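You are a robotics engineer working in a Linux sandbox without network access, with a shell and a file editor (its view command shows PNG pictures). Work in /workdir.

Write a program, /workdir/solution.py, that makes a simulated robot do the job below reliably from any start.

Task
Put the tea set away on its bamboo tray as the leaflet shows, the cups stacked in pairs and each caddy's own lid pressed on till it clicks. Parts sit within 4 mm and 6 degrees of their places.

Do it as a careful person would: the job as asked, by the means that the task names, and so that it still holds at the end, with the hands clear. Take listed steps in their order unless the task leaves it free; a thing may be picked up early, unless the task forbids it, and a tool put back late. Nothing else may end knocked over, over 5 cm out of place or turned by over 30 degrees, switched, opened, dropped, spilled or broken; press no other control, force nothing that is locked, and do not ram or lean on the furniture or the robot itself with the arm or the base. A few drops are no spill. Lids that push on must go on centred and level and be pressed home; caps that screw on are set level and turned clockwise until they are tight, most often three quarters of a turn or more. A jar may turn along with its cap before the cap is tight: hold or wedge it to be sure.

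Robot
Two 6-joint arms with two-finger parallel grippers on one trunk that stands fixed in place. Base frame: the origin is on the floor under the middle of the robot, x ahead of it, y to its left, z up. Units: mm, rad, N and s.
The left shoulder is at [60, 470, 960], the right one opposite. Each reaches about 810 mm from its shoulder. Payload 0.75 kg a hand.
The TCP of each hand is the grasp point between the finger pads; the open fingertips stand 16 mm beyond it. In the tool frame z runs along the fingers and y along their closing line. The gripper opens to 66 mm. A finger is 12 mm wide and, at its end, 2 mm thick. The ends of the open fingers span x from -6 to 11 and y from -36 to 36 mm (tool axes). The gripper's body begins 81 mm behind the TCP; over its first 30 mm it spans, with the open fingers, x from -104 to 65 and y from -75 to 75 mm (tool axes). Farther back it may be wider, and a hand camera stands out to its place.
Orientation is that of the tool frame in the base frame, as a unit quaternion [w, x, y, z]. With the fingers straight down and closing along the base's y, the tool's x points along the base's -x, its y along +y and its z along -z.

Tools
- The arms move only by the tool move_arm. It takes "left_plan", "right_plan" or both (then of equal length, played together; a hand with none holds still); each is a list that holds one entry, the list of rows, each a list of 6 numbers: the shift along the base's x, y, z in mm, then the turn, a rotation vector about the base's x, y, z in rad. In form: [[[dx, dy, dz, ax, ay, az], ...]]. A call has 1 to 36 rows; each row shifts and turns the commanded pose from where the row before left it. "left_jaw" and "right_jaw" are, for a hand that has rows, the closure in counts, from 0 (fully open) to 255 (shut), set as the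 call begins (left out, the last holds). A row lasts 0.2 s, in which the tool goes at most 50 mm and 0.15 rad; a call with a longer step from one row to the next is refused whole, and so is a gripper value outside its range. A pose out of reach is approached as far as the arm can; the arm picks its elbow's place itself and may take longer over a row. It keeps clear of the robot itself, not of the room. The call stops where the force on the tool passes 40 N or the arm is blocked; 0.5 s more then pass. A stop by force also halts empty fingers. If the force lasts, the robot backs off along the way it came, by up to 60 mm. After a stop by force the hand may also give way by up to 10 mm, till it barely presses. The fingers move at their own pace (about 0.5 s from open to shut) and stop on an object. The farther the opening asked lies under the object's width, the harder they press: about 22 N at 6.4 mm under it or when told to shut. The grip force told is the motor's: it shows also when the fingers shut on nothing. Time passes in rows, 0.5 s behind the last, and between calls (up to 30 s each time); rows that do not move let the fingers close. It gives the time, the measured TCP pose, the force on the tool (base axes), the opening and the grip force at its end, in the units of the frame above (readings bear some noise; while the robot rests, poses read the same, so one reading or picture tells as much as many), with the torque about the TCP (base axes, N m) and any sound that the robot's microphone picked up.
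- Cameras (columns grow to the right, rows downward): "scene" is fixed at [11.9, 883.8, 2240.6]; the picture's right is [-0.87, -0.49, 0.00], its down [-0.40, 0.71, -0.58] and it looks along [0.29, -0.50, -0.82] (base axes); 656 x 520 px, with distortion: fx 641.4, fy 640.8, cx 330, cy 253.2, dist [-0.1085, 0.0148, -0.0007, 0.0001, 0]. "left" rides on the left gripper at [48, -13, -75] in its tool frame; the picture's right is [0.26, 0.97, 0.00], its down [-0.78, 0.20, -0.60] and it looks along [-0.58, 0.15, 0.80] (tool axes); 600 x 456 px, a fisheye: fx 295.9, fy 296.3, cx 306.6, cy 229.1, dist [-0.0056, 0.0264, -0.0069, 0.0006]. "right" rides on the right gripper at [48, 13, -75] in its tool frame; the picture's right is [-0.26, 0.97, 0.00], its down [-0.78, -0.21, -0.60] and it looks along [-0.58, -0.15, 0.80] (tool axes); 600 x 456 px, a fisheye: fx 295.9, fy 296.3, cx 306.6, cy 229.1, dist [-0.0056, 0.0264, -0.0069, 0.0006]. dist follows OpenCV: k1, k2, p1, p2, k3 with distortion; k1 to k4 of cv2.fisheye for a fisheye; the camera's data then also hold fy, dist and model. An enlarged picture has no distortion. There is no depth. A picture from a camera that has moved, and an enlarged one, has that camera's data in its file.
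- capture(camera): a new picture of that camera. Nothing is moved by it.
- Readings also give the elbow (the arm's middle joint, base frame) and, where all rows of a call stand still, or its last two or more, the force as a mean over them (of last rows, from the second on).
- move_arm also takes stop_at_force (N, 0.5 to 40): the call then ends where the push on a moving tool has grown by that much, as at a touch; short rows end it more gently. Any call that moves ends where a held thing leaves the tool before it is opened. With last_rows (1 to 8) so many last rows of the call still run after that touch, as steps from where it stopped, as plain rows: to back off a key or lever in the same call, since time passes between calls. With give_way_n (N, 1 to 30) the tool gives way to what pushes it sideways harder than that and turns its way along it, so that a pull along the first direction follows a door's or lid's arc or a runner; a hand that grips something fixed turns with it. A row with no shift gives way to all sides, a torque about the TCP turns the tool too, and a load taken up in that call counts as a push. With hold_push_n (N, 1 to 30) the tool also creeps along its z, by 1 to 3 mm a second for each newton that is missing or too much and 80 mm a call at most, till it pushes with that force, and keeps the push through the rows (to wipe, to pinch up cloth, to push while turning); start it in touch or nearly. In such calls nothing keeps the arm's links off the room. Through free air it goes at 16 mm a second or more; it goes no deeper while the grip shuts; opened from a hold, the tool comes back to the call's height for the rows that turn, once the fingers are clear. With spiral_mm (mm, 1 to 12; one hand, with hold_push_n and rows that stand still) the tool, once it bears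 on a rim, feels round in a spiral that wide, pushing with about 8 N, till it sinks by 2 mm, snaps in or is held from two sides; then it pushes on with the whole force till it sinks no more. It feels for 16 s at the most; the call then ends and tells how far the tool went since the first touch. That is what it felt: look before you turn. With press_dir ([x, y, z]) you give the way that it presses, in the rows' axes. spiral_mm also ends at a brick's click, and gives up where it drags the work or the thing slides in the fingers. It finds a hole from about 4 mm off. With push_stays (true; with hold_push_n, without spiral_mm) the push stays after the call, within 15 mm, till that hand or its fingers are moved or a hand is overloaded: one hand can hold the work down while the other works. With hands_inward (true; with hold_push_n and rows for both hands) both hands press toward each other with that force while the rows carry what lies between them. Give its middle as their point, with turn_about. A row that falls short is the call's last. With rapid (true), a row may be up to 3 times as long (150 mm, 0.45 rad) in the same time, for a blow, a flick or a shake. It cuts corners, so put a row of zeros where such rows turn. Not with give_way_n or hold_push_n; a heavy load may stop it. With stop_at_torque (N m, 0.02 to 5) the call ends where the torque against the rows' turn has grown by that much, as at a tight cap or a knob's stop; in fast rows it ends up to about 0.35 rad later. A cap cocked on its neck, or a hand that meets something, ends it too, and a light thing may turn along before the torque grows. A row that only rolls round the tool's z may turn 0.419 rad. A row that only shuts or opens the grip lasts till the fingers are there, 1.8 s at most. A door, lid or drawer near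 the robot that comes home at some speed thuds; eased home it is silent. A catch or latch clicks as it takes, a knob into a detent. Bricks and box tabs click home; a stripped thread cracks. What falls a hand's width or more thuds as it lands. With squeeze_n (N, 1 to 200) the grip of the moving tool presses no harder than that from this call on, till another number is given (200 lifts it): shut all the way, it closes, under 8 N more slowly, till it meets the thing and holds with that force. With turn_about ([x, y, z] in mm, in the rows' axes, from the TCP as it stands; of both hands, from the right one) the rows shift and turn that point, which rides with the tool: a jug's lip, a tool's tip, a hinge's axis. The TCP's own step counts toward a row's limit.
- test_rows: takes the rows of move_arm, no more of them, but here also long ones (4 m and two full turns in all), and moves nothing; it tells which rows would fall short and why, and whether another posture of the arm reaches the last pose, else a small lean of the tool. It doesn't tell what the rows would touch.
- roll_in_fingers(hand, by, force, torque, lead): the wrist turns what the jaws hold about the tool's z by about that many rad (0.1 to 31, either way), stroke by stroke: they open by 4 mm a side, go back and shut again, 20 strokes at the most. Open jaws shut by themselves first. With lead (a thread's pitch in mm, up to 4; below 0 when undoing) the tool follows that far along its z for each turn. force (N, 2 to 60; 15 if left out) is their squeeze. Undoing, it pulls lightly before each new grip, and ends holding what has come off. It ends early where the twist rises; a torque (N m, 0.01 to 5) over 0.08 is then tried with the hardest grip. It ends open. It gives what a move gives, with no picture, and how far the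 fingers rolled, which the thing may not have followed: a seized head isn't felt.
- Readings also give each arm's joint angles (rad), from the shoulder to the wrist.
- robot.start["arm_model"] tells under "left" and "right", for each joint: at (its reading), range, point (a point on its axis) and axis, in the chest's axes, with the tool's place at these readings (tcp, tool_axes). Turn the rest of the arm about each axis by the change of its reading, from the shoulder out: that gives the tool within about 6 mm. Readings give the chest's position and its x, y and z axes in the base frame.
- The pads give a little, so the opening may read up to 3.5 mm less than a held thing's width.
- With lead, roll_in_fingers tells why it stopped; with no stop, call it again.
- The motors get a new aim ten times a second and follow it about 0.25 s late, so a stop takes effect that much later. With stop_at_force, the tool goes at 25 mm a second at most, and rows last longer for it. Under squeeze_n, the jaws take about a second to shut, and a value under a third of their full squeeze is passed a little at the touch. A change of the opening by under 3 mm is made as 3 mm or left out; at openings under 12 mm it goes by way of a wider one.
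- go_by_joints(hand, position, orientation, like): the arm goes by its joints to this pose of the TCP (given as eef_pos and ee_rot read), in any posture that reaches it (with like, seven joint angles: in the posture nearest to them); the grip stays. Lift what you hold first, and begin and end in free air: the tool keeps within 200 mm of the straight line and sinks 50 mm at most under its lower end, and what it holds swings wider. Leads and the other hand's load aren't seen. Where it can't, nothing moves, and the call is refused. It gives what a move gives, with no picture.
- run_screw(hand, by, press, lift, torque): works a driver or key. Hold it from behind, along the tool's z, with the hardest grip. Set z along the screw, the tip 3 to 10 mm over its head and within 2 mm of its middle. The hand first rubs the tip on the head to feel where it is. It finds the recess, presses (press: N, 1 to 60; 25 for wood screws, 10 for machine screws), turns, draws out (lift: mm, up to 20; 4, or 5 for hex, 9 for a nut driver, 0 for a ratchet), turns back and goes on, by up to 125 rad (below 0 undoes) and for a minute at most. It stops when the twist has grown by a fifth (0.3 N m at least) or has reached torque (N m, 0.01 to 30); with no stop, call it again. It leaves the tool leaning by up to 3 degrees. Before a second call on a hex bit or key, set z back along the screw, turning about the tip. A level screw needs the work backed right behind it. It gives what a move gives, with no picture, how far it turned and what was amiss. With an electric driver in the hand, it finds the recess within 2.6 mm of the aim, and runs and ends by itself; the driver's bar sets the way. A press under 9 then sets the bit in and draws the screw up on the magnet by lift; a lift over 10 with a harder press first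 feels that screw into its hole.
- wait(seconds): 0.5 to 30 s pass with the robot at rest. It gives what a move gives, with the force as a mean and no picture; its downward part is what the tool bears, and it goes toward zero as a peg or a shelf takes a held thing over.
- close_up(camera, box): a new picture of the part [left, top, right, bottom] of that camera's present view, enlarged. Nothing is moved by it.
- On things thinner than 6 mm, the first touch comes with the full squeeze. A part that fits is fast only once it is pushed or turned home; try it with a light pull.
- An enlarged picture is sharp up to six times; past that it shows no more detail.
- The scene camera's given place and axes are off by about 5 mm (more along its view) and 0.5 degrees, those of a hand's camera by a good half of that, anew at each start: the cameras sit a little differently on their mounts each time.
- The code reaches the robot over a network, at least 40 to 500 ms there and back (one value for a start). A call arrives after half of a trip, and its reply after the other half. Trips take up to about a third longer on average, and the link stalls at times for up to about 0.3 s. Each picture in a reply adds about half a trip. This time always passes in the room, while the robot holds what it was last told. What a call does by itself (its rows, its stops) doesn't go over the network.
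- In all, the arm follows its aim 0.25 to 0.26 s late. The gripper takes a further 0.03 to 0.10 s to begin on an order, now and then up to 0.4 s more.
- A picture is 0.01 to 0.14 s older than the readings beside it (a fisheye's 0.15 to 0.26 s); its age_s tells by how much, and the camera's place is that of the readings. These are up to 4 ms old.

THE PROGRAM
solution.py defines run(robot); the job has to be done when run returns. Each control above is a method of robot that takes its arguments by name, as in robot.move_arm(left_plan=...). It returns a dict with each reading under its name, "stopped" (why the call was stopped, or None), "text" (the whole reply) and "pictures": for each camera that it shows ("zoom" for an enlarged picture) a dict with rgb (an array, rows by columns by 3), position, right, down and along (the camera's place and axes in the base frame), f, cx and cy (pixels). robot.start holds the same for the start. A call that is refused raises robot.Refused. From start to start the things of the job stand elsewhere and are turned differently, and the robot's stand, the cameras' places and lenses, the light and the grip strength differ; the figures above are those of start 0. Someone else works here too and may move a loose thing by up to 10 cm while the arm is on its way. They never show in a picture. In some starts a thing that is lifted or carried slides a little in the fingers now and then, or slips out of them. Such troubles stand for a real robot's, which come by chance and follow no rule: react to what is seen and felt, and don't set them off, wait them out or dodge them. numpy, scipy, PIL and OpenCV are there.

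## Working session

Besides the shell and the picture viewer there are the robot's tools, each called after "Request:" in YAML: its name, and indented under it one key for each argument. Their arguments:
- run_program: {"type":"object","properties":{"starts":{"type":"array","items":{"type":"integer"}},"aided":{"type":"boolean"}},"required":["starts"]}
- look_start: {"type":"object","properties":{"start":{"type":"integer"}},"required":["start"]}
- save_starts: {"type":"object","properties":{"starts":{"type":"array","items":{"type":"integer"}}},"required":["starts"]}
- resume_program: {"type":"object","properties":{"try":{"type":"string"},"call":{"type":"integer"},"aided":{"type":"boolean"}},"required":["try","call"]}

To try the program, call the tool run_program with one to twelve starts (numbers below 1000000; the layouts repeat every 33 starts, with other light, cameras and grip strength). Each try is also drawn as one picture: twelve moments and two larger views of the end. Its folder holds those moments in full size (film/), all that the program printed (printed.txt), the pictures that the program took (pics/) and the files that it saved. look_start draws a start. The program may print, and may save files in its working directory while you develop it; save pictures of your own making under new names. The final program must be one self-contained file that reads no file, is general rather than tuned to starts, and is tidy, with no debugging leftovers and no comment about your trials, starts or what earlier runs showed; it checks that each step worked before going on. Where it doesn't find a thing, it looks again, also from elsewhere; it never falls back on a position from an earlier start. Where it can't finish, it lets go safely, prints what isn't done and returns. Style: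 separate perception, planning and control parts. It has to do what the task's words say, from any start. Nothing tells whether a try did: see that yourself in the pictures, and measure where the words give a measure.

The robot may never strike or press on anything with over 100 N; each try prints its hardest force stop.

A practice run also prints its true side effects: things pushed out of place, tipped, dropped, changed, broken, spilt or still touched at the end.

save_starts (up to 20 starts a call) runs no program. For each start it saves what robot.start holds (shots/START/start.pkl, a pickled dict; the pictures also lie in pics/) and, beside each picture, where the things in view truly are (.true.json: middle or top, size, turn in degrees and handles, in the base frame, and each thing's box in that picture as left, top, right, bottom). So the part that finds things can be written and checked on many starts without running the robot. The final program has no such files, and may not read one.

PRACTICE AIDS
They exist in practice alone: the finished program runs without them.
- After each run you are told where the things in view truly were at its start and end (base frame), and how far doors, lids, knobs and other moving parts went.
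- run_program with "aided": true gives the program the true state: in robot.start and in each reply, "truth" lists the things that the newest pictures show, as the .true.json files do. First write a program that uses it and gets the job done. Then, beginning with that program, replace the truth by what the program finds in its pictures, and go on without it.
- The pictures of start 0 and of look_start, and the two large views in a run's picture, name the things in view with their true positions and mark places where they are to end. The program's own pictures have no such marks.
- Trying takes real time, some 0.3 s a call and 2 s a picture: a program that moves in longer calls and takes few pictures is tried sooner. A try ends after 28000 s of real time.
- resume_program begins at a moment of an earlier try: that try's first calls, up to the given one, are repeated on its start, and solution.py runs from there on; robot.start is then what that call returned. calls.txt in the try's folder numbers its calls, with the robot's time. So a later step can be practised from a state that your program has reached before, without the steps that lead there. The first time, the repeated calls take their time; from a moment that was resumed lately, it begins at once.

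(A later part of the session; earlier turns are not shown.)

```bash
cd /workdir && cat src/25_find.py src/26_parts.py src/27_clutter.py src/28_obstacles.py src/29_world.py src/30_plan.py
```

```text
class Grid:
    """Points on a level, a step apart; the first index runs along x and the second along y."""

    def __init__(self, low, high, step):
        self.low, self.step = np.array(low, float), step
        self.xy = np.stack(np.meshgrid(*(np.arange(a, b, step) for a, b in zip(low, high)), indexing="ij"), -1)
        self.shape = self.xy.shape[:2]

    def at(self, z):
        return np.dstack([self.xy, np.full(self.shape, z)])

    def index(self, points):
        cell = np.round((points[..., :2] - self.low) / self.step).astype(int)
        return np.clip(cell[..., 0], 0, self.shape[0] - 1), np.clip(cell[..., 1], 0, self.shape[1] - 1)


WORKSPACE = (180, -560), (940, 720)


def correlate(image, kernel):
    return cv2.filter2D(np.float32(image), -1, np.float32(kernel), borderType=cv2.BORDER_CONSTANT)


def is_bamboo(colours):
    red, green, blue = np.moveaxis(colours, -1, 0)
    return (red > 1.08 * green) & (green > 1.25 * blue) & (green > 0.68 * red)


def is_cloth(colours):
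    red, green, blue = np.moveaxis(colours, -1, 0)
    return (green > 1.17 * red) & (green > 1.15 * blue) & (green < 1.55 * red) & (green < 1.55 * blue) & (green > 30)


def guess_tray(picture):
    """The tray's rough pose, up to half a turn, from where the picture shows bamboo."""
    grid, window = Grid(*WORKSPACE, 6), Grid((-180, -180), (181, 181), 6)
    colours, seen = picture.look_at(grid.at(TABLE_Z + TRAY_TOP), sigma=1.8)
    bamboo = is_bamboo(colours) & seen
    best = (0, None)
    for yaw in np.arange(0, np.pi, 4 * DEG):
        beyond = (np.abs(window.xy @ about_z(yaw)[:2, :2]) - TRAY_HALF).max(-1)
        inside, around = np.clip(0.5 - beyond / 16, 0, 1), beyond < 30
        score = correlate(bamboo, 2 * inside - around) - 0.5 * correlate(seen & ~bamboo, inside)
        if score.max() / inside.sum() > max(best[0], 0.15):
            best = (score.max() / inside.sum(), upright(*grid.xy.reshape(-1, 2)[score.argmax()], TABLE_Z, yaw))
    return best[1]


def find_tray(picture, covariance, others=()):
    """The tray's fit in a picture where nothing is known of its place."""
    guess = guess_tray(picture)
    if guess is None:
        return Fit(None, covariance)
    fits = [fit_pose(picture, [Body(TRAY, guess @ upright(0, 0, 0, turn))], others, covariance) for turn in (0, np.pi)]
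    fits += [fit_pose(picture, [Body(TRAY, fit.pose)], others, covariance) for fit in fits]
    return max(fits, key=lambda fit: fit.support)


READING_NOISE = spread(0.3, 0.0012)


class Calibration:
    """Fits both arms' models and the tray's place to what the hands' cameras have seen of the tray."""

    def __init__(self, models):
        self.models, self.sightings, self.tray = models, [], None
        self.belief = np.diag(np.r_[ArmModel.SPREAD, ArmModel.SPREAD, 1e3, 1e3, 10] ** -2.0)
        self.covariance = np.linalg.inv(self.belief)

    def gradient(self, hand, q):
        """How the tray's pose, as this camera would find it, strays with the unknowns: 6 by 39."""
        model, rows, first = self.models[hand], np.zeros((6, 39)), 18 * HANDS.index(hand)
        rows[:, first:first + 18] = -carried(self.tray[:3, 3] - model.camera(q)[:3, 3]) @ model.camera_gradient(q)
        rows[[0, 1, 5], [36, 37, 38]] = 1
        return rows

    def doubt(self, hand, q):
        """The covariance of the tray's pose in a picture yet to be taken."""
        rows = self.gradient(hand, q)
        return rows @ self.covariance @ rows.T + READING_NOISE

    def add(self, picture, fit):
        self.sightings.append((picture.model.hand, picture.q, inverse(picture.pose) @ fit.pose, fit.covariance))
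        if self.tray is None:
            self.tray = upright(*fit.pose[:2, 3], TABLE_Z, yaw_of(fit.pose))
        for _ in range(5):
            information = self.belief.copy()
            pull = -self.belief @ np.r_[(*(self.models[hand].values for hand in HANDS), np.zeros(3))]
            for hand, q, seen, covariance in self.sightings:
                miss = difference(self.models[hand].camera(q) @ seen, self.tray)
                rows, weight = self.gradient(hand, q), np.linalg.inv(covariance + READING_NOISE)
                weight /= np.sqrt(1 + miss @ weight @ miss / 12)
                information += rows.T @ weight @ rows
                pull += rows.T @ weight @ miss
            self.covariance = np.linalg.inv(information)
            step = self.covariance @ pull
            for hand, change in zip(HANDS, step[:36].reshape(2, 18)):
                self.models[hand].set(self.models[hand].values + change)
            self.tray = nudged(self.tray, np.r_[step[36:38], 0, 0, 0, step[38]])
def rim_votes(pictures, grid, rim):
    """For each place, how well the pictures agree that a rim of this height and these radii stands over it."""
    window = Grid((-30, -30), (30.1, 30.1), grid.step)
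    x, y = np.moveaxis(window.xy, -1, 0)
    ring = sum(np.exp(-((np.hypot(x, y) - radius) / 1.8) ** 2) for radius in rim[1:])
    ring, doubled = ring / ring.sum(), 2 * np.arctan2(y, x)
    along, across, weight = np.zeros((3, *grid.shape), np.float32)
    for picture in pictures:
        near = np.linalg.norm(grid.xy - picture.eye[:2], axis=-1) < 1.7 * (picture.eye[2] - TABLE_Z - rim[0])
        if not near.any():
            continue
        box = tuple(slice(index.min(), index.max() + 1) for index in np.nonzero(near))
        colours, seen = picture.look_at(grid.at(TABLE_Z + rim[0])[box])
        seen &= near[box]
        dx, dy = (cv2.Sobel(colours, -1, *order, ksize=1) for order in ((0, 1), (1, 0)))
        scale = seen / ((dx ** 2 + dy ** 2).sum(-1) + 25 ** 2)
        along[box] += scale * (dx ** 2 - dy ** 2).sum(-1)
        across[box] += scale * (2 * dx * dy).sum(-1)
        weight[box] += seen
    votes = correlate(along, ring * np.cos(doubled)) + correlate(across, ring * np.sin(doubled))
    return votes / (correlate(weight, ring) + 0.5)


def peaks(votes, grid, count):
    tops = (votes >= cv2.dilate(votes, np.ones((9, 9)))) & (votes > 0.12)
    return grid.xy[tops][np.argsort(-votes[tops])[:count]]


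def body_pixels(picture, body, others):
    """The colours seen and the colours expected at points spread over what shows of a body, and its share in view."""
    reach = body.shape.reach + body.shape.height / 2
    offsets = Grid((-reach, -reach), (reach, reach), reach / 14).at(0).reshape(-1, 3)
    middle = apply(body.pose, UP * body.shape.height / 2)
    rays = unit(middle + offsets @ turn_between(UP, unit(middle - picture.eye)).T - picture.eye)
    pixels = picture.project(picture.eye + rays)
    whole = trace([body], picture.eye, rays)[1] == 0
    _, owner, _, expected = trace([body, *picture.fingers, *others], picture.eye, rays)
    shown = (owner == 0) & picture.shows(pixels)
    return sample(picture.blurred(0.7), pixels[shown]), expected[shown], shown.sum() / max(whole.sum(), 1)


def redness(colours):
    return (colours[:, 0] - colours[:, 1]) / (colours[:, 0] + colours[:, 1] + 20)


def wrong_colour(picture, body, others):
    """By how much the body's hue in the picture misses its own, allowing for glare: 0 to about 0.6."""
    seen, expected, _ = body_pixels(picture, body, others)
    expected = np.nan_to_num(expected, nan=100) if np.isnan(body.shape.solids[0][0].colours).all() else expected
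    known = ~np.isnan(expected[:, 0])
    if known.sum() < 5:
        return 0.0
    found, own = np.median(redness(seen[known])), np.median(redness(expected[known]))
    low, high = sorted((0.5 * own, 1.2 * own))
    return max(low - 0.04 - found, found - high - 0.04, 0.0)


def best_pictures(pictures, body, others, count):
    """The pictures that show most of the body, large and from well above."""
    def worth(picture):
        sight = unit(picture.eye - body.position)
        return picture.pixels_per_mm(body.position) * sight[2] * picture.shows(picture.project(body.position + 20 * UP))

    near = [picture for picture in sorted(pictures, key=worth, reverse=True)[:3 * count] if worth(picture) > 0.25]
    worths = [worth(picture) * body_pixels(picture, body, others)[2] ** 3 for picture in near]
    return [near[k] for k in np.argsort(worths)[::-1][:count] if worths[k] > 0.08]


def find_turn(pictures, body, others):
    """The body turned about its axis so that its handle, spout or lip lies where the pictures show it."""
    def score(turn):
        turned, total = body.at(body.pose @ upright(0, 0, 0, turn)), 0.0
        for picture in pictures:
            edges = visible_edges(picture, [turned], others, 2.5)
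            edges = edges[np.hypot(*apply(inverse(turned.pose), edges.points)[:, :2].T) > body.shape.radius + 1.2]
            if len(edges):
                pixels, normals = edges.in_picture(picture)
                total += edge_scores(picture, edges, pixels[:, None], normals, 1.0).sum() / (len(edges) + 6)
        return total

    turn = max(np.arange(0, 360, 10) * DEG, key=score)
    return body.at(body.pose @ upright(0, 0, 0, max(turn + np.arange(-6, 7, 3) * DEG, key=score)))


def standing(shift, turn=1e-4):
    """The covariance of a thing that stands level at a known height."""
    return spread((shift, shift, 0.3), (0.002, 0.002, turn))


def examine(pictures, body, others):
    """The body fitted to the best of the pictures, and how well they bear it out (up to 1)."""
    pictures, scores, places = best_pictures(pictures, body, others, 3), [], []
    if body.shape.directed and pictures:
        body = find_turn(pictures, body, others)
    for picture in pictures:
        fit = fit_pose(picture, [body], others, standing(2, 3 * DEG if body.shape.directed else 1e-4), wide=False)
        scores.append(fit.support - 1.5 * wrong_colour(picture, body.at(fit.pose), others))
        places.append(difference(fit.pose, body.pose) * [1, 1, 0, 0, 0, 1])
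    if not pictures:
        return body, 0.0
    return body.at(nudged(body.pose, np.median(places, axis=0))), np.mean(scores)


def find_parts(pictures, names, known, area=WORKSPACE):
    """The named parts, standing on the table clear of the known bodies, as far as the pictures show them."""
    grid, trials = Grid(*area, 2.5), []
    free = Obstacles(known).clearance(grid.at(TABLE_Z + 5)) > 14
    votes = {rim: rim_votes(pictures, grid, rim) * free for rim in {PARTS[name].rim for name in names}}
    for shape in dict.fromkeys(PARTS[name] for name in names):
        alike = sum(part.rim == shape.rim for part in PARTS.values())
        for x, y in peaks(votes[shape.rim], grid, alike + (1 if shape.directed else 3)):
            body, score = examine(pictures, Body(shape, upright(x, y, TABLE_Z)), known)
            trials.append((score + 0.7 * votes[shape.rim][grid.index(np.array([x, y]))], score, body))
    found = {}
    for _, score, body in sorted(trials, key=lambda trial: -trial[0]):
        name = next((name for name in names if name not in found and PARTS[name] is body.shape), None)
        apart = all(np.linalg.norm(body.position - other.position) > 38 for other in found.values())
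        if name and apart and score > 0.4:
            found[name] = Body(body.shape, body.pose, name)
    return found
class Clutter:
    """Whatever else stands on the cloth, as heights: a place is free where a picture shows the cloth through it."""
    LEVELS = np.arange(0, 161, 16)
    TALL = 300      # what no picture sees over is a leaflet, which leans away from the robot

    def __init__(self, pictures, known):
        self.grid = grid = Grid(*WORKSPACE, 6)
        points = np.stack([grid.at(TABLE_Z + level) for level in self.LEVELS])
        cloth, others = 0, []
        for picture in pictures:
            colours, seen = picture.look_at(points, known)
            seen &= np.linalg.norm(grid.xy - picture.eye[:2], axis=-1) < 2.5 * (picture.eye[2] - points[..., 2])
            cloth = cloth + (seen & is_cloth(colours))
            others.append(seen & ~is_cloth(colours))
        free, explained = cloth > 0.1 * np.sum(others, 0), Obstacles(known).clearance(points[0]) < 12
        self.inland = self.cloth_depth(free[0], explained)
        hiding = 0
        for picture, other in zip(pictures, others):
            rays = points[1:4] - picture.eye
            behind = picture.eye + rays * (TABLE_Z - picture.eye[2]) / rays[..., 2:]
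            hiding = hiding + (other[1:4] & free[0][grid.index(behind)])
        solid = np.zeros_like(free)
        solid[0], solid[1:4] = np.any(others, 0)[0] & (self.inland > 15), hiding >= 2
        solid &= ~free & ~explained
        begun = np.cumsum(ndimage.binary_opening(solid, np.ones((1, 2, 2))), 0) > 0
        ended = begun & free
        heights = begun[-1] * np.where(ended.any(0), self.LEVELS[ended.argmax(0)], self.TALL)
        heights = ndimage.grey_closing(heights, 4)
        nearest = ndimage.distance_transform_edt(self.inland <= 27, return_indices=True)[1]
        heights = np.maximum(heights, ndimage.grey_opening(heights[tuple(nearest)], 9))
        leaning = heights == self.TALL
        self.heights = np.where(leaning, np.minimum(self.TALL, 60 + 2.2 * grid.step * np.cumsum(leaning, 0)), heights)
        levels = np.arange(0, self.TALL + 60, grid.step)
        self.distance = ndimage.distance_transform_edt(levels >= self.heights[..., None]) * grid.step

    def cloth_depth(self, bare, explained):
        """How far each place lies inside the rectangle of the cloth."""
        labels, _ = ndimage.label(ndimage.binary_opening(bare | explained))
        table = labels == np.bincount(labels[bare & (labels > 0)]).argmax()
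        corners = cv2.boxPoints(cv2.minAreaRect(np.float32(np.argwhere(table & bare)[:, ::-1])))
        covered = cv2.fillConvexPoly(np.zeros(bare.shape, np.uint8), np.int32(corners.round()), 1)
        return ndimage.distance_transform_edt(np.pad(covered, 1))[1:-1, 1:-1] * self.grid.step

    def clearance(self, points):
        cells = (points - [*self.grid.low, TABLE_Z]) / self.grid.step
        return ndimage.map_coordinates(self.distance, np.moveaxis(cells, -1, 0), order=1, mode="nearest") - 7
class Obstacles:
    """Tells how far points are from bodies that stand upright and from a map of heights."""

    def __init__(self, bodies, clutter=None):
        self.clutter = clutter
        self.trays = [inverse(body.pose) for body in bodies if body.shape is TRAY]
        self.posts = np.array([(*apply(body.pose, (x, 0, top)), radius) for body in bodies
                               for x, radius, top in body.shape.posts]).reshape(-1, 4)

    def clearance(self, points):
        """The distance to the nearest obstacle, not counting the table; negative inside."""
        def beyond(aside, above):
            return np.hypot(np.maximum(aside, 0), np.maximum(above, 0)) + np.minimum(np.maximum(aside, above), 0)

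        least = np.full(points.shape[:-1], 100.0) if self.clutter is None else self.clutter.clearance(points)
        for x, y, top, radius in self.posts:
            aside = np.hypot(points[..., 0] - x, points[..., 1] - y) - radius
            least = np.minimum(least, beyond(aside, points[..., 2] - top))
        for to_tray in self.trays:
            own = apply(to_tray, points)
            least = np.minimum(least, beyond((np.abs(own[..., :2]) - TRAY_HALF).max(-1), own[..., 2] - TRAY_TOP))
        return least
class World:
    """What is known of the table: the tray, the parts seated on it, the loose ones and the clutter."""

    def __init__(self, tray):
        self.tray, self.seated, self.loose, self.clutter = tray, {}, {}, None

    def on_tray(self, tray=None):
        """The tray and the parts seated on it."""
        tray = self.tray if tray is None else tray
        return [Body(TRAY, tray, "tray"), *(Body(PARTS[name], tray @ pose, name) for name, pose in self.seated.items())]

    def bodies(self, without=None):
        return [body for body in [*self.on_tray(), *self.loose.values()] if body.name != without]

    def obstacles(self, without=None):
        return Obstacles(self.bodies(without), self.clutter)

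    def seat(self, name):
        """The pose in the tray's frame at which a part belongs."""
        seat = SEATS[name]
        if seat.base is None:
            return upright(*RECESSES[name][:2], seat.rise, seat.yaw)
        return upright(*(self.seated[seat.base][:3, 3] + seat.rise * UP))
# ---------------------------------------------------------------- planning

def bearing(hand, point):
    """The direction from the shoulder to a point, seen from above."""
    return np.arctan2(*(point[:2] - SHOULDER[hand][:2])[::-1])


def glide(hand, start, end, count):
    """Tool poses, easing in and out, along which the wrist goes straight and the hand turns within its range."""
    wrists = [pose[:3, 3] - WRIST * pose[:3, 2] for pose in (start, end)]
    headings = [bearing(hand, wrist) + wrap(np.arctan2(-pose[0, 1], pose[1, 1]) - bearing(hand, wrist))
                for pose, wrist in zip((start, end), wrists)]
    first, last = (about_z(-heading) @ pose[:3, :3] for heading, pose in zip(headings, (start, end)))
    tipping = rotation_vector(last @ first.T)
    poses = []
    for part in (1 - np.cos(np.pi * np.arange(1, count + 1) / count)) / 2:
        axes = about_z(headings[0] + part * (headings[1] - headings[0])) @ rotation(part * tipping) @ first
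        poses.append(make_pose(wrists[0] + part * (wrists[1] - wrists[0]) + WRIST * axes[:, 2], axes))
    return np.array(poses)


def lookouts(hand):
    """Tool poses, high over everything, from which the camera sees this hand's side of the table."""
    side = 1 if hand == "left" else -1
    spots = [(420, 70, 970, 0, 10), (520, 170, 960, 0, 15), (530, 400, 960, 0, 15), (400, 420, 970, 60, 0),
             (400, 330, 970, -70, 0), (280, 400, 970, 0, 0), (290, 130, 970, 0, 0)]
    return [make_pose((x, side * y, z), hand_axes(side * heading * DEG, lean * DEG)) for x, y, z, heading, lean in spots]


def telling_view(calibration, picture, random):
    """The tool pose, well over the table, from which a picture of the tray would add most to the calibration."""
    model, tray, camera = picture.model, calibration.tray, copy.copy(picture)
    marks = apply(tray, box_corners((-120, 0, 120), (-75, 0, 75), (TRAY_TOP,)))
    best = (-np.inf, None)
    for _ in range(700):
        heading = bearing(model.hand, tray[:3, 3]) + random.uniform(-1.9, 1.9)
        axes = hand_axes(heading, random.uniform(-15, 40) * DEG)
        sight = axes @ unit([random.uniform(-0.5, -0.1), random.uniform(-0.3, 0.3), 1])
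        eye = marks[4] - random.uniform(190, 320) * sight
        tool = make_pose(eye - axes @ model.mount[:3, 3], axes)
        if tool[2, 3] < TABLE_Z + 150 or tool[0, 3] > marks[:, 0].max() - 60 or model.leeway(tool) < 0:
            continue
        camera.place(tool @ model.mount)
        hidden = trace(camera.fingers, camera.eye, unit(marks - camera.eye))[1] >= 0
        if (camera.shows(camera.project(marks)) & ~hidden).sum() >= 7:
            gain = np.linalg.slogdet(calibration.doubt(model.hand, model.joints(tool)) + spread(0.2, 0.002))[1]
            best = max(best, (gain, tool), key=lambda pair: pair[0])
    return best[1]
```

```bash
cd /workdir && cat src/32_grasp.py src/34_route.py src/40_control.py
```

```text
PINCH = np.array([3.0, 0.0, 10.0])      # the point between the fingertips, in the tool frame, that a part's axis meets
LEANS = np.array([-20, -10, 0, 10, 15, 20, 25, 30, 35, 40, 45, 50, 53, 56, 60]) * DEG
HEADINGS = np.arange(0, 360, 6) * DEG
POT_EARS = Shape([], POT.reach, POT.height, posts=[post for post in POT.posts if post[0]])


@functools.lru_cache(maxsize=None)
def hand_balls(hand, opening):
    """Rows of x, y, z in the tool frame and radius, which together outline the hand."""
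    sections = np.array(FINGER_SECTIONS[::-1], float)
    balls = []
    for z in (16, 12, 8, 4, 0, -5, -10, -16, -23, -31, -40, -50, -62):
        x0, x1, y0, y1 = (np.interp(z, sections[:, 0], column) for column in sections.T[1:])
        balls += [(x, side * (opening / 2 + y), z, 0) for side in (1, -1)
                  for x, y in ((x0, y0), (x1, y0), (x0, y1), (x1, y1), ((x0 + x1) / 2, y0), ((x0 + x1) / 2, y1))]
    balls += [(x, y, -89, 13) for x in (-10, 12) for y in np.linspace(-66, 66, 9)]
    balls += [(x, -14 if hand == "left" else 14, z, 13) for x, z in ((53, -81), (50, -95), (35, -98))]
    balls += [(x, y, z, 14) for x in (-100, -83, -66) for y in (-10, 10) for z in (-102, -126)]
    return np.array(balls + [(0, 0, z, 42) for z in (-135, -165, -200)])


def part_balls(shape, in_tool):
    """The outline of a held part's underside, like that of the hand."""
    angles = np.arange(12) * np.pi / 6
    points = [(shape.radius * np.cos(angle), shape.radius * np.sin(angle), 0) for angle in angles] + [(0, 0, 0)]
    points += [(x + np.sign(x) * radius, 0, 14) for x, radius, _ in shape.posts]
    return np.c_[apply(in_tool, points), np.zeros(len(points))]


def room(obstacles, tools, balls):
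    """For each tool pose, how far the balls stay from the obstacles; the bulky ones need more."""
    points, bulky = apply(tools, balls[:, :3]), balls[:, 3] > 0
    clearance = np.minimum(obstacles.clearance(points), np.where(bulky, points[..., 2] - TABLE_Z, np.inf))
    return (clearance - balls[:, 3] - 3 * bulky).min(-1)


def grasp_pose(shape, position, heading, lean):
    """The tool pose, or an array of them, that holds a part which stands at the position."""
    axes = hand_axes(heading, lean)
    height = shape.grip[0] + (16 - PINCH[2]) * np.cos(lean) + 5.5 * np.abs(np.sin(lean))
    return make_pose(position + np.multiply.outer(height, UP) - axes @ PINCH, axes)


def grasp_costs(model, body, obstacles, opening):
    """How awkward it is to hold the body where it stands, by lean and by heading from the body's own x."""
    shape = body.shape
    lean, heading = np.meshgrid(LEANS, HEADINGS, indexing="ij")
    tools = grasp_pose(shape, body.position, heading + yaw_of(body.pose), lean)
    leeway = np.minimum(model.leeway(lifted(tools, -4)), model.leeway(lifted(tools, 65)))
    usable = (leeway > 0) & (shape.directed * np.abs(np.sin(heading)) < 0.8)
    costs = np.full(lean.shape, np.inf)
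    if usable.any():
        balls = hand_balls(model.hand, opening)
        clearance = room(obstacles, tools[usable], balls)
        if shape is POT:
            clearance = np.minimum(clearance, room(Obstacles([Body(POT_EARS, body.pose)]), tools[usable], balls) - 1)
        off_line = np.abs(wrap(heading + yaw_of(body.pose) - bearing(model.hand, body.position)))
        ease = ((lean / 0.6) ** 2 + (lean < 0) * 0.3 + 0.5 * np.exp(-leeway.clip(0) / 0.1) + 0.1 * off_line ** 2
                + 0.6 * shape.directed * np.sin(heading) ** 2)
        costs[usable] = np.where(clearance > 1.5, ease[usable] + 5 * np.exp(-clearance.clip(0) / 3), np.inf)
    return costs


@dataclass
class Transfer:
    """A part's way in one hand from where it stands to a goal."""
    cost: float
    hand: str = None
    lean: float = 0.0
    pick_heading: float = 0.0   # from the part's own x
    goal: np.ndarray = None     # the part's pose there, turned as the hand will hold it


def cheapest_transfer(body, goal, picks, places):
    """The best transfer, from each hand's grasp costs at both ends."""
    best = Transfer(np.inf)
    for hand in HANDS:
        costs = picks[hand][:, :, None] + 1.5 * places[hand][:, None, :]
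        if body.shape.directed:
            costs = np.where(np.eye(len(HEADINGS)), costs, np.inf)
        lean, pick, place = np.unravel_index(costs.argmin(), costs.shape)
        if costs.min() < best.cost:
            turned = goal @ upright(0, 0, 0, HEADINGS[place] - HEADINGS[pick])
            best = Transfer(costs.min(), hand, LEANS[lean], HEADINGS[pick], turned)
    return best


RELAY_COST = 3.0


def plan_transfer(models, body, goal, others, clutter, direct=True):
    """The next transfer that brings the body to the goal: straight there, or to a free spot to take it anew."""
    shape, obstacles = body.shape, Obstacles(others, clutter)

    def costs(pose, opening):
        return {hand: grasp_costs(models[hand], body.at(pose), obstacles, opening) for hand in HANDS}

    picks, places = costs(body.pose, shape.grip[2]), costs(goal, shape.grip[1] + RELEASE)
    best = cheapest_transfer(body, goal, picks, places) if direct else Transfer(np.inf)
    least = RELAY_COST + min(c.min() for c in picks.values()) + 1.5 * min(c.min() for c in places.values())
    if best.cost > least:
        for spot in free_spots(body, obstacles):
            pose = upright(*spot, yaw_of(body.pose))
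            there = costs(pose, shape.grip[2])
            for steps in range(len(HEADINGS)) if shape.directed else [0]:
                turned = pose @ upright(0, 0, 0, HEADINGS[steps])
                shifted = {hand: np.roll(c, -steps, 1) + 0.6 * shape.directed * np.sin(HEADINGS) ** 2
                           for hand, c in there.items()}
                first = cheapest_transfer(body, turned, picks, shifted)
                first.cost += (RELAY_COST + cheapest_transfer(body, goal, shifted, places).cost
                               + np.linalg.norm(spot - body.position) / 1000)
                best = min(best, first, key=lambda transfer: transfer.cost)
    return best


RELEASE = 9.0     # by how much the fingers open to let go


def free_spots(body, obstacles):
    """Places on the cloth, a hand's width apart, with room to set the body down."""
    clutter = obstacles.clutter
    points = clutter.grid.at(TABLE_Z + 5)
    spare = np.minimum(obstacles.clearance(points) - body.shape.reach, 3 * (clutter.inland - body.shape.radius - 4))
    spots = []
    while spare.max() > 8 and len(spots) < 60:
        spot = clutter.grid.xy.reshape(-1, 2)[spare.argmax()]
        spare[np.linalg.norm(clutter.grid.xy - spot, axis=-1) < 55] = 0
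        spots.append(np.r_[spot, TABLE_Z])
    return spots
def drawn_in(model, tool, by):
    """The tool pose drawn level toward the shoulder by this much, or by more if the arm would not reach it."""
    wrist = tool[:3, 3] - WRIST * tool[:3, 2] - apply(model.stand, SHOULDER[model.hand])
    excess = np.hypot(*wrist[:2]) - np.sqrt(max(598.0 ** 2 - wrist[2] ** 2, 0))
    return make_pose(np.r_[-unit(wrist[:2]) * max(by, excess), 0]) @ tool


def plan_route(model, start, end, balls, obstacles):
    """Tool poses to pass on the way: up, across at a height that clears everything, and down to the end."""
    def raised(tool, level):
        lowest = (apply(tool, balls[:, :3])[:, 2] - balls[:, 3]).min()
        return drawn_in(model, lifted(tool, max(TABLE_Z + level - lowest, 0)), 0)

    best = (-np.inf, None)
    for inward, level in itertools.product((0, 80, 160), range(80, 230, 15)):
        first, last = raised(start, level), raised(end, level)
        stops = [first, drawn_in(model, first, inward), drawn_in(model, last, inward), last]
        poses = np.vstack([glide(model.hand, a, b, 24) for a, b in zip(stops, stops[1:])])
        spare = min(room(obstacles, poses, balls).min() - 16, 300 * (model.leeway(poses).min() + 0.04))
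        best = max(best, (spare, stops), key=lambda pair: pair[0])
        if spare > 0:
            break
    return [*best[1], end]


def step_order(models, world, names):
    """The parts of one step, first the one whose seat is harder to reach past the other."""
    def trouble(name, after):
        goals = {each: Body(PARTS[each], world.tray @ world.seat(each)) for each in names}
        obstacles = Obstacles(world.on_tray() + [goals[each] for each in after], world.clutter)
        return min(grasp_costs(model, goals[name], obstacles, PARTS[name].grip[1] + RELEASE).min()
                   for model in models.values())

    return min(itertools.permutations(names),
               key=lambda order: sum(min(trouble(name, order[:k]), 100) for k, name in enumerate(order)))
# ----------------------------------------------------------------- control

FRICTION = np.array([3, 15, 5, 3, 2.5, 3]) * 1e-3     # by how much a moving joint trails its command
EAGER = np.array([6, 10, 1, 1, 1, 1])                 # how fast that is made up for when the joint turns back
PARKED = np.array([1.0, -0.7, 2.2, 0, 1.6, 0])
MOST_ROWS = 36
WIDEST = 66.0


class Stopped(Exception):
    """A move ended early."""


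def told_tool(reply, hand):
    return make_pose(reply[hand + "_eef_pos"], Rotation.from_quat(np.roll(reply[hand + "_ee_rot"], -1)).as_matrix())


def told_camera(data):
    return make_pose(data["position"], rotation(rotation_vector(np.c_[data["right"], data["down"], data["along"]])))


class Arm:
    """Moves one arm by its readings. Poses are true ones, as far as its model knows."""

    def __init__(self, robot, hand):
        self.robot, self.hand = robot, hand
        self.model = ArmModel(hand, inverse(told_tool(robot.start, hand)) @ told_camera(robot.start["pictures"][hand]))
        self.read(robot.start)
        self.forget_command()

    def read(self, reply):
        self.reply, self.q = reply, joints_for(self.hand, told_tool(reply, self.hand))
        self.opening = reply[self.hand + "_grip_width"]

    @property
    def tool(self):
        return self.model.tool(self.q)

    @property
    def pull(self):
        """How far each joint's command seems to lie beyond it, apart from droop."""
        return self.command + droop(self.hand, self.q) - self.q

    def forget_command(self):
        """The robot does not tell the pose that it is commanded to; this is a first guess at it."""
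        self.command, self.slack, self.doubt = self.q - droop(self.hand, self.q), np.zeros(6), spread(5, 0.015)

    def learn_command(self, before):
        """Corrects the guess at the command after a move through free air: joints that moved trail by their friction."""
        moved = (self.q - before) * np.sign(self.slack) > 0.004
        length = np.linalg.norm(tool_at(self.hand, self.q)[:3, 3] - tool_at(self.hand, before)[:3, 3])
        self.doubt = self.doubt + spread(0.25, 0.0015) * (1 + length / 30)
        joints = np.linalg.inv(joint_motions(self.hand, self.command, tool_at(self.hand, self.command)[:3, 3]))
        noise = np.diag(np.where(moved, 0.002, 0.001 + 0.6 * FRICTION) ** 2) + joints @ spread(0.3, 0.002) @ joints.T
        gain = self.doubt @ joints.T @ np.linalg.inv(joints @ self.doubt @ joints.T + noise)
        step = gain @ (self.slack - self.pull)
        self.command = joints_for(self.hand, nudged(tool_at(self.hand, self.command), step))
        self.doubt = self.doubt - gain @ joints @ self.doubt
        self.slack = np.where(moved, self.slack, (self.slack + np.clip(self.pull, -FRICTION, FRICTION)) / 2)

    def look(self):
        data = self.robot.capture(camera=self.hand)["pictures"][self.hand]
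        self.q = joints_for(self.hand, told_camera(data) @ inverse(self.model.told_mount))
        return Picture(data, self.model, self.q, self.opening)

    def send(self, commands, opening=None, **options):
        """Plays joint commands, one a row or more where the step is long."""
        poses, rows = [tool_at(self.hand, q) for q in [self.command, *commands]], []
        for before, after in zip(poses, poses[1:]):
            step = difference(after, before)
            pieces = int(max(np.linalg.norm(step[:3]) / 48, np.linalg.norm(step[3:]) / 0.145)) + 1
            rows += [(step / pieces).tolist()] * pieces
        if opening is not None:
            options[self.hand + "_jaw"] = int(np.clip(round(255 * (1 - opening / WIDEST)), 0, 255))
        for first in range(0, len(rows), MOST_ROWS):
            self.read(self.robot.move_arm(**{self.hand + "_plan": [rows[first:first + MOST_ROWS]]}, **options))
            if self.reply["stopped"]:
                self.forget_command()
                raise Stopped(self.reply["stopped"])
        self.command = commands[-1]

    def follow(self, path, free=True, **options):
        """Takes the joints along a path, making up for droop and friction."""
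        commands, start = [], self.q
        for last, q in zip([start, *path], path):
            self.slack = np.clip(self.slack + EAGER * (q - last), -FRICTION, FRICTION)
            commands.append(q - droop(self.hand, q) + self.slack)
        self.send(commands, **options)
        if free:
            self.learn_command(start)

    def move(self, stops, pace=35.0, **options):
        """Glides from pose to pose at no more than pace mm a row."""
        path, start = [], self.tool
        for stop in stops:
            turn = np.abs(self.model.joints(stop) - self.model.joints(start)).max()
            length = max(np.linalg.norm(stop[:3, 3] - start[:3, 3]), 300 * turn * (pace > 15))
            if length > 1 or stop is stops[-1]:
                path += list(self.model.joints(glide(self.hand, start, stop, int(1.6 * length / pace) + 1)))
                start = stop
        self.follow(path, **options)

    def settle(self, goal, held=np.eye(4), aside=0.6, height=2.0):
        """Trims the joints till a frame that the tool carries is at the goal; the shoulder turns back only if it must."""
        for attempt in range(8):
            allowed = np.array([aside, aside, height, 0.02, 0.02, 0.02]) * (1 + attempt / 8)
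            now = self.tool @ held
            miss = difference(goal, now) / allowed
            if max(np.hypot(*miss[:2]), *np.abs(miss[2:])) < 1:
                return
            motions = joint_motions(self.hand, self.q + self.model.offsets, now[:3, 3]) / allowed[:, None]
            for shoulder in (1e-5, 0.05):
                ease = np.diag(np.array([0.05, shoulder, 0.02, 0.02, 0.02, 0.02]) ** -2.0)
                step = np.linalg.solve(motions.T @ motions + ease, motions.T @ miss)
                if np.abs(miss - motions @ step).max() < 0.6:
                    break
            self.follow([self.q + step])

    def set_opening(self, opening):
        self.send([self.command] * 4, opening)

    def parked_pose(self):
        return self.model.tool(PARKED * [-1 if self.hand == "left" else 1, 1, 1, 1, 1, 1])
```

```bash
cd /workdir && cat src/50_task.py dev/h.py dev/lib.py
```

```text
class GivenUp(Exception):
    """The job cannot go on."""


class Mishap(Exception):
    """A part is not where or how it should be."""


def note(*values):
    pass


class Job:
    def __init__(self, robot):
        self.robot = robot
        self.arms = {hand: Arm(robot, hand) for hand in HANDS}
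        self.models = {hand: arm.model for hand, arm in self.arms.items()}
        self.calibration = Calibration(self.models)
        self.random = np.random.default_rng(0)
        self.world = None

    def travel(self, arm, end, held=None, **options):
        """Moves the hand, and the part that it holds, over everything to a pose."""
        balls = np.vstack([hand_balls(arm.hand, WIDEST), *([part_balls(held.shape, held.pose)] if held else [])])
        obstacles = self.world.obstacles() if self.world else Obstacles([])
        arm.move(plan_route(arm.model, arm.tool, end, balls, obstacles), 35 if held else 45, **options)

    def park(self, arm):
        if np.linalg.norm(arm.parked_pose()[:3, 3] - arm.tool[:3, 3]) > 40:
            self.travel(arm, arm.parked_pose())

    def take(self, hand):
        """The arm of this hand, with the other one out of its way."""
        self.park(self.arms[HANDS[hand == "left"]])
        return self.arms[hand]

    def sight_tray(self, picture):
        """Adds the picture to the calibration if it shows the tray well."""
        calibration, hand = self.calibration, picture.model.hand
        if hand in [sighting[0] for sighting in calibration.sightings]:
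            doubt = 2 * calibration.doubt(hand, picture.q) + spread(2, 0.6 * DEG)
            fit = fit_pose(picture, [Body(TRAY, calibration.tray)], [], doubt)
        else:
            fit = find_tray(picture, spread((10, 10, 25), 4 * DEG))
        if fit.support > 0.72 and fit.count > 200:
            calibration.add(picture, fit)
            picture.place()
            return True
        return False

    def survey(self, hand):
        """Looks over one side of the table and calibrates that arm on the tray."""
        arm, pictures, sightings = self.take(hand), [], 0
        for tool in lookouts(hand):
            arm.move([tool], 45)
            pictures.append(arm.look())
            sightings += self.sight_tray(pictures[-1])
        if not sightings:
            raise GivenUp("the tray was not found")
        for _ in range(7):
            tool = telling_view(self.calibration, pictures[-1], self.random)
            if tool is not None:
                arm.move([tool], 45)
                pictures.append(arm.look())
                self.sight_tray(pictures[-1])
        return pictures

    def take_stock(self):
        pictures = [picture for hand in HANDS[::-1] for picture in self.survey(hand)]
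        for picture in pictures:
            picture.place()
        self.world = world = World(self.calibration.tray)
        world.loose = find_parts(pictures, list(PARTS), world.on_tray())
        world.clutter = Clutter(pictures, world.bodies())
        note("stock", pictures)

    def locate(self, arm, body, doubt):
        """The standing part as a new picture shows it."""
        picture, others = arm.look(), self.world.bodies(body.name)
        if body.shape.directed and doubt > 3:
            fit = fit_pose(picture, [body], others, spread((doubt, doubt, 1.5), (0.01, 0.01, 3 * DEG)))
            body = find_turn([picture], body.at(fit.pose), others)
        fit = fit_pose(picture, [body], others, spread((doubt, doubt, 1.5), (0.01, 0.01, 3 * DEG * body.shape.directed)))
        note("locate", picture, [body.at(fit.pose)], others, fit)
        if fit.support < 0.4:
            raise Mishap(f"the {body.name} is not where it was")
        return body.at(upright(*fit.pose[:3, 3], yaw_of(fit.pose)))

    def in_hand(self, picture, held, doubt):
        """The held part with its pose in the tool frame as the picture shows it."""
        turned = np.kron(np.eye(2), picture.tool[:3, :3])
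        covariance = turned @ spread(np.array([1, 0.6, 1]) * doubt, np.array([0.01, 0.025, 0.01]) * doubt) @ turned.T
        fit = fit_pose(picture, [held.at(picture.tool @ held.pose)], self.world.bodies(), covariance)
        note("in hand", picture, [held.at(fit.pose)], self.world.bodies(), fit)
        if fit.support < 0.35:
            raise Mishap(f"the {held.name} is not in the fingers")
        return held.at(inverse(picture.tool) @ fit.pose)

    def tray_seen(self, picture, held=None):
        """The tray's pose as this picture has it."""
        others = [*self.world.loose.values(), *([held.at(picture.tool @ held.pose)] if held else [])]
        doubt = 2 * self.calibration.doubt(picture.model.hand, picture.q) + spread((1.5, 1.5, 0.3), (0.001, 0.001, 0.01))
        fit = fit_pose(picture, self.world.on_tray(), others, doubt)
        note("tray", picture, self.world.on_tray(fit.pose), others, fit, difference(fit.pose, self.world.tray))
        if fit.support < 0.4:
            raise Mishap("the tray is not where it was")
        return fit.pose

    def pick(self, name, transfer):
        """Grasps a part and lifts it. Returns it with its pose in the tool frame."""
        arm, body = self.take(transfer.hand), self.world.loose[name]
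        shape, heading = body.shape, yaw_of(body.pose) + transfer.pick_heading

        def grasp(height):
            return lifted(grasp_pose(shape, body.position, heading, transfer.lean), height)

        over = shape.height - shape.grip[0] + 8
        self.travel(arm, grasp(over + 35), opening=shape.grip[2])
        self.world.loose[name] = body = self.locate(arm, body, 5)
        if shape.directed:
            if abs(wrap(yaw_of(body.pose) + transfer.pick_heading - heading)) > 8 * DEG:
                return None
            heading = yaw_of(body.pose) + transfer.pick_heading
        arm.move([grasp(over)], 15)
        arm.settle(grasp(over), aside=1.2, height=3)
        body = self.locate(arm, body, 2)
        arm.move([grasp(2)], 8)
        arm.settle(grasp(0), aside=1.0, height=1.0)
        note("grasp", arm, difference(arm.tool, grasp(0)))
        held = body.at(inverse(arm.tool) @ body.pose)
        arm.set_opening(0)
        note("closed", arm.opening, arm.reply[arm.hand + "_grasp_force"])
        if abs(arm.opening - shape.grip[1] + 1.5) > 4:
            raise Mishap(f"the fingers missed the {name}")
        del self.world.loose[name]
        held.pose[1, 3] = 0
        arm.move([lifted(arm.tool, 25)], 12)
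        return self.in_hand(arm.look(), held, 2)

    def aimed(self, arm, held, goal):
        """The goal turned about its axis so that the hand comes to the planned heading."""
        return goal

    def lower(self, arm, held, goal, depth):
        """Lowers the held part from just over its goal. Returns by how much it stays short."""
        tool = goal @ inverse(held.pose)
        arm.move([lifted(tool, -1)], 5, free=False)
        miss = difference(arm.tool @ held.pose, goal)
        note("lowered", arm, miss, arm.reply[arm.hand + "_wrist_force"])
        return miss[2]

    def let_go(self, arm, held):
        arm.set_opening(held.shape.grip[1] + RELEASE)
        arm.move([lifted(arm.tool, held.shape.height - held.shape.grip[0] + 25)], 12)

    def put_down(self, arm, held, goal):
        """Sets the held part on the table."""
        self.travel(arm, lifted(goal @ inverse(held.pose), 20), held)
        held = self.in_hand(arm.look(), held, 1)
        self.lower(arm, held, lifted(goal, -1), 0)
        pose = arm.tool @ held.pose
        self.let_go(arm, held)
        self.world.loose[held.name] = self.locate(arm, held.at(upright(*pose[:2, 3], TABLE_Z, yaw_of(pose))), 2)

    def put_in(self, arm, held, goal):
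        """Sets the held part in its seat."""
        world, seat = self.world, SEATS[held.name]
        in_tray = inverse(world.tray) @ goal
        self.travel(arm, lifted(goal @ inverse(held.pose), seat.depth + 22), held)
        for gap in (12, 4):
            picture = arm.look()
            held = self.in_hand(picture, held, 1)
            goal = self.tray_seen(picture, held) @ in_tray
            arm.move([lifted(goal @ inverse(held.pose), seat.depth + gap + 1)], 6)
            arm.settle(lifted(goal, seat.depth + gap), held.pose, 1.0 if gap > 5 else 0.5)
            note("hover", arm, difference(arm.tool @ held.pose, lifted(goal, seat.depth + gap)))
        self.lower(arm, held, goal, seat.depth)
        picture = arm.look()
        held = self.in_hand(picture, held, 1)
        pose = inverse(self.tray_seen(picture, held)) @ picture.tool @ held.pose
        note("down", difference(pose, in_tray))
        self.let_go(arm, held)
        world.seated[held.name] = in_tray
        picture = arm.look()
        tray = self.tray_seen(picture)
        others = [body for body in world.on_tray(tray) if body.name != held.name]
        fit = fit_pose(picture, [held.at(tray @ in_tray)], others, spread((1.5, 1.5, 3), (0.03, 0.03, 0.05 * seat.shape.directed)))
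        note("seated", picture, [held.at(fit.pose)], others, fit, difference(inverse(tray) @ fit.pose, in_tray))
        found = inverse(tray) @ fit.pose
        world.seated[held.name] = upright(*found[:2, 3], in_tray[2, 3], yaw_of(found))

    def choose_part(self, name):
        """Gives this name to the easiest of the loose parts of its shape."""
        loose, goal = self.world.loose, self.world.tray @ self.world.seat(name)
        alike = [other for other in loose if PARTS[other] is PARTS[name]]
        if len(alike) > 1:
            best = min(alike, key=lambda other: plan_transfer(
                self.models, loose[other], goal, self.world.bodies(other), self.world.clutter).cost)
            loose[name], loose[best] = loose[best], loose[name]
            loose[name].name, loose[best].name = name, best

    def put_away(self, name):
        world = self.world
        self.choose_part(name)
        for _ in range(6):
            goal = world.tray @ world.seat(name)
            transfer = plan_transfer(self.models, world.loose[name], goal, world.bodies(name), world.clutter)
            note("plan", name, transfer)
            if transfer.hand is None:
                raise GivenUp(f"no hand can bring the {name} to its place")
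            held = self.pick(name, transfer)
            if held is None:
                continue
            if transfer.goal[2, 3] < TABLE_Z + 5:
                self.put_down(self.arms[transfer.hand], held, transfer.goal)
            else:
                self.put_in(self.arms[transfer.hand], held, transfer.goal)
                return
        raise GivenUp(f"the {name} could not be seated")

    def work(self):
        self.take_stock()
        for step in STEPS:
            for name in step_order(self.models, self.world, list(step)):
                self.put_away(name)
        for arm in self.arms.values():
            self.park(arm)


def run(robot):
    Job(robot).work()


# ---- development harness
import pickle, time, traceback
LOG, TXT, RAW = [], [], {}
_run = run
def _f(v):
    if isinstance(v, Fit): return 'sup %.2f n %d' % (v.support, v.count)
    if isinstance(v, Transfer): return '%s lean %d cost %.1f goal %s' % (v.hand, v.lean / DEG, v.cost, None if v.goal is None else v.goal[:3, 3].round())
    if isinstance(v, np.ndarray) and v.shape == (6,): return '[%.1f %.1f %.1f | %.1f %.1f %.1f]' % (*v[:3], *(v[3:] / DEG))
    if isinstance(v, float): return '%.1f' % v
    if isinstance(v, (Picture, Arm)) or isinstance(v, list) and (not v or isinstance(v[0], (Body, Picture))): return ''
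    return str(v)
def _p(v):
    if isinstance(v, Picture): return ('pic', v.number, v.model.hand, v.q, v.opening, v.model.values)
    if isinstance(v, Body): return ('body', v.name, v.pose, next((n for n in PARTS if PARTS[n] is v.shape), 'tray'))
    if isinstance(v, Arm): return ('arm', v.hand, v.q, v.command, v.slack)
    if isinstance(v, (Fit, Transfer)): return dict(v.__dict__)
    if isinstance(v, list): return [_p(x) for x in v]
    return v
def note(tag, *values):
    LOG.append((tag, CALLS[0], [_p(v) for v in values]))
    TXT.append('%d #%d %s %s' % (len(LOG) - 1, CALLS[0], tag, ' '.join(filter(None, map(_f, values)))))
CALLS = [0]; MOVES = []
_look, _send = Arm.look, Arm.send
def look(self):
    p = _look(self); p.number = len(RAW) - 1; return p
def send(self, commands, opening=None, **o):
    q0, c0 = self.q, self.command
    try: _send(self, commands, opening, **o)
    finally: MOVES.append((CALLS[0], self.hand, q0, c0, np.array(commands), self.q, self.slack, opening, o, self.opening, self.reply[self.hand + '_wrist_force']))
Arm.look, Arm.send = look, send
class Spy:
    def __init__(s, robot): s.robot, s.start, s.Refused = robot, robot.start, robot.Refused
    def __getattr__(s, name):
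        def call(**k):
            r = getattr(s.robot, name)(**k); CALLS[0] += 1
            if name == 'capture':
                d = dict(r['pictures'][k['camera']]); d['rgb'] = cv2.imencode('.jpg', d['rgb'], [1, 97])[1]; d['truth'] = r.get('truth'); RAW[len(RAW)] = d
            extra = {a: b for a, b in r.items() if not a.startswith(('left', 'right', 'chest', 'time', 'text', 'pictures', 'truth', 'taken')) and b}
            if extra: note('reply', str(extra), r.get('time'))
            return r
        return call
def run(robot):
    t = time.process_time()
    try: _run(Spy(robot))
    except Exception: TXT.append(traceback.format_exc()); print(TXT[-1][-500:])
    finally:
        mounts = {h: inverse(told_tool(robot.start, h)) @ told_camera(robot.start['pictures'][h]) for h in HANDS}
        pickle.dump(dict(log=LOG, raw=RAW, moves=MOVES, mounts=mounts), open('log.pkl', 'wb'))
        open('notes.txt', 'w').write('\n'.join(TXT) + '\n')
        print('calls', CALLS[0], 'pics', len(RAW), 'cpu %.0f' % (time.process_time() - t))
import glob,pickle,json,sys,time
for _f in sorted(glob.glob('/workdir/src/*.py')):
    exec(compile(open(_f).read(),_f,'exec'),globals())
np.set_printoptions(precision=2,suppress=True,linewidth=170)
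SH={'bamboo tea tray':TRAY,'small clay pot':POT,'steel infuser':INFUSER,'clay pot lid':POT_LID,'small pitcher':PITCHER,'tasting cup':CUP,'green caddy':CADDY['green'],'red caddy':CADDY['red'],'green caddy lid':CADDY_LID['green'],'red caddy lid':CADDY_LID['red']}
def truth(s):
    out={}
    for c in ['scene','left','right']:
        for t in json.load(open(f'/workdir/shots/{s%33}/pics/000_{c}.true.json'))['things']:
            out[(t['name'],tuple(t['centre']))]=t
    return list(out.values())
def tbodies(T):
    out=[]
    for t in T:
        if t['name'] in SH:
            p=upright(*t['centre'][:2],t['foot_top_z'][0],t['yaw']*DEG)
            out.append(Body(SH[t['name']],p,t['name']))
    return out
def overlay(pic,bodies,others=(),scale=2,crop=None,gamma=0.75,spacing=4.0,dots=True):
    im=np.clip((np.maximum(pic.rgb[:,:,::-1],0)/255.)**gamma*280,0,255).astype('uint8')
    im=cv2.resize(im,None,fx=scale,fy=scale,interpolation=cv2.INTER_CUBIC)
    e=visible_edges(pic,bodies,others,spacing) if bodies else []
    if len(e):
        px,n=e.in_picture(pic)
        m,c=nearest_edges(pic,e,px,n,2)
        for p,mm,cc in zip(px,m,c) if dots else ():
            q=np.round((p+0.5)*scale-0.5).astype(int); k=2 if scale>1 else 1
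            im[max(q[1],0):q[1]+k,max(q[0],0):q[0]+k]=(0,255,255) if abs(mm)<1.1 and cc>0.5 else (255,0,255)
    if crop:
        a=px if len(e) else np.array([[0,0],[600,456]]); c=(a.min(0)+a.max(0))/2*scale; w=max((a.max(0)-a.min(0)).max()*scale*1.2,50)
        M=np.array([[crop/w,0,crop/2-c[0]*crop/w],[0,crop/w,crop/2-c[1]*crop/w]])
        im=cv2.warpAffine(im,M,(crop,crop),flags=cv2.INTER_LINEAR)
    return im
def told_mount(r,h,p=None):
    p=p or r['pictures'][h]
    return inverse(tool_pose(r,h))@make_pose(p['position'],Rotation.from_matrix(np.c_[p['right'],p['down'],p['along']]).as_matrix())
def sheet(ims,n,path='/workdir/view/a.png'):
    ims=list(ims)
    while len(ims)%n: ims.append(ims[0]*0)
    cv2.imwrite(path,np.vstack([np.hstack(ims[i:i+n]) for i in range(0,len(ims),n)]))
def loadpic(f):
    d=json.load(open(f[:-4]+'.json')); d['rgb']=cv2.imread(f)[:,:,::-1].copy(); return d
def put(im,t,y=14): cv2.putText(im,t,(3,y),0,0.45,(0,0,0),3);cv2.putText(im,t,(3,y),0,0.45,(255,255,255),1); return im
def tool_pose(r,h):
    q=r[h+'_ee_rot']; return make_pose(r[h+'_eef_pos'],Rotation.from_quat([*q[1:],q[0]]).as_matrix())
def TB(T):
    B=tbodies(T)
    for b in B:
        if b.shape is PITCHER: b.pose=b.pose@upright(0,0,0,np.pi)
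        if b.shape is POT: b.pose=b.pose@make_pose((-1.0,0,0))
    return B
def load_survey(f):
    S=pickle.load(open(f,'rb')); M={}
    for h,(m,v) in S['models'].items(): M[h]=ArmModel(h,m); M[h].set(v)
    P=[Picture(d,M[h],q,o) for h,q,o,d in S['pics']]
    B=TB(S['truth']); G=S['tray']@inverse([b for b in B if b.shape is TRAY][0].pose)
    S['gauge']=G
    return S,M,P,[b.at(G@b.pose) for b in B]
class Log:
    def __init__(s,d):
        d=glob.glob('/workdir/runs/'+d+'/log.pkl')[0]; s.__dict__.update(pickle.load(open(d,'rb'))); s.dir=d[:-8]
    def get(s,v):
        if isinstance(v,tuple) and v and v[0]=='pic':
            d=dict(s.raw[v[1]]); d['rgb']=cv2.imdecode(d['rgb'],1); m=ArmModel(v[2],s.mounts[v[2]]); m.set(v[5]); p=Picture(d,m,v[3],v[4]); p.truth=d['truth']; p.number=v[1]; return p
        if isinstance(v,tuple) and v and v[0]=='body': return Body(PARTS.get(v[3],TRAY),v[2],v[1])
        if isinstance(v,list): return [s.get(x) for x in v]
        return v
    def __getitem__(s,i): return s.get(s.log[i][2])
    def tags(s,*t): return [i for i,e in enumerate(s.log) if e[0] in t]
    def show(s,idx,n=4,crop=320,**k):
        ims=[]
        for i in idx:
            v=s[i]; ims.append(put(overlay(v[0],v[1],v[2],crop=crop,**k),'%d %s %.2f'%(i,s.log[i][0],v[3]['support'])))
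        sheet(ims,n)
```

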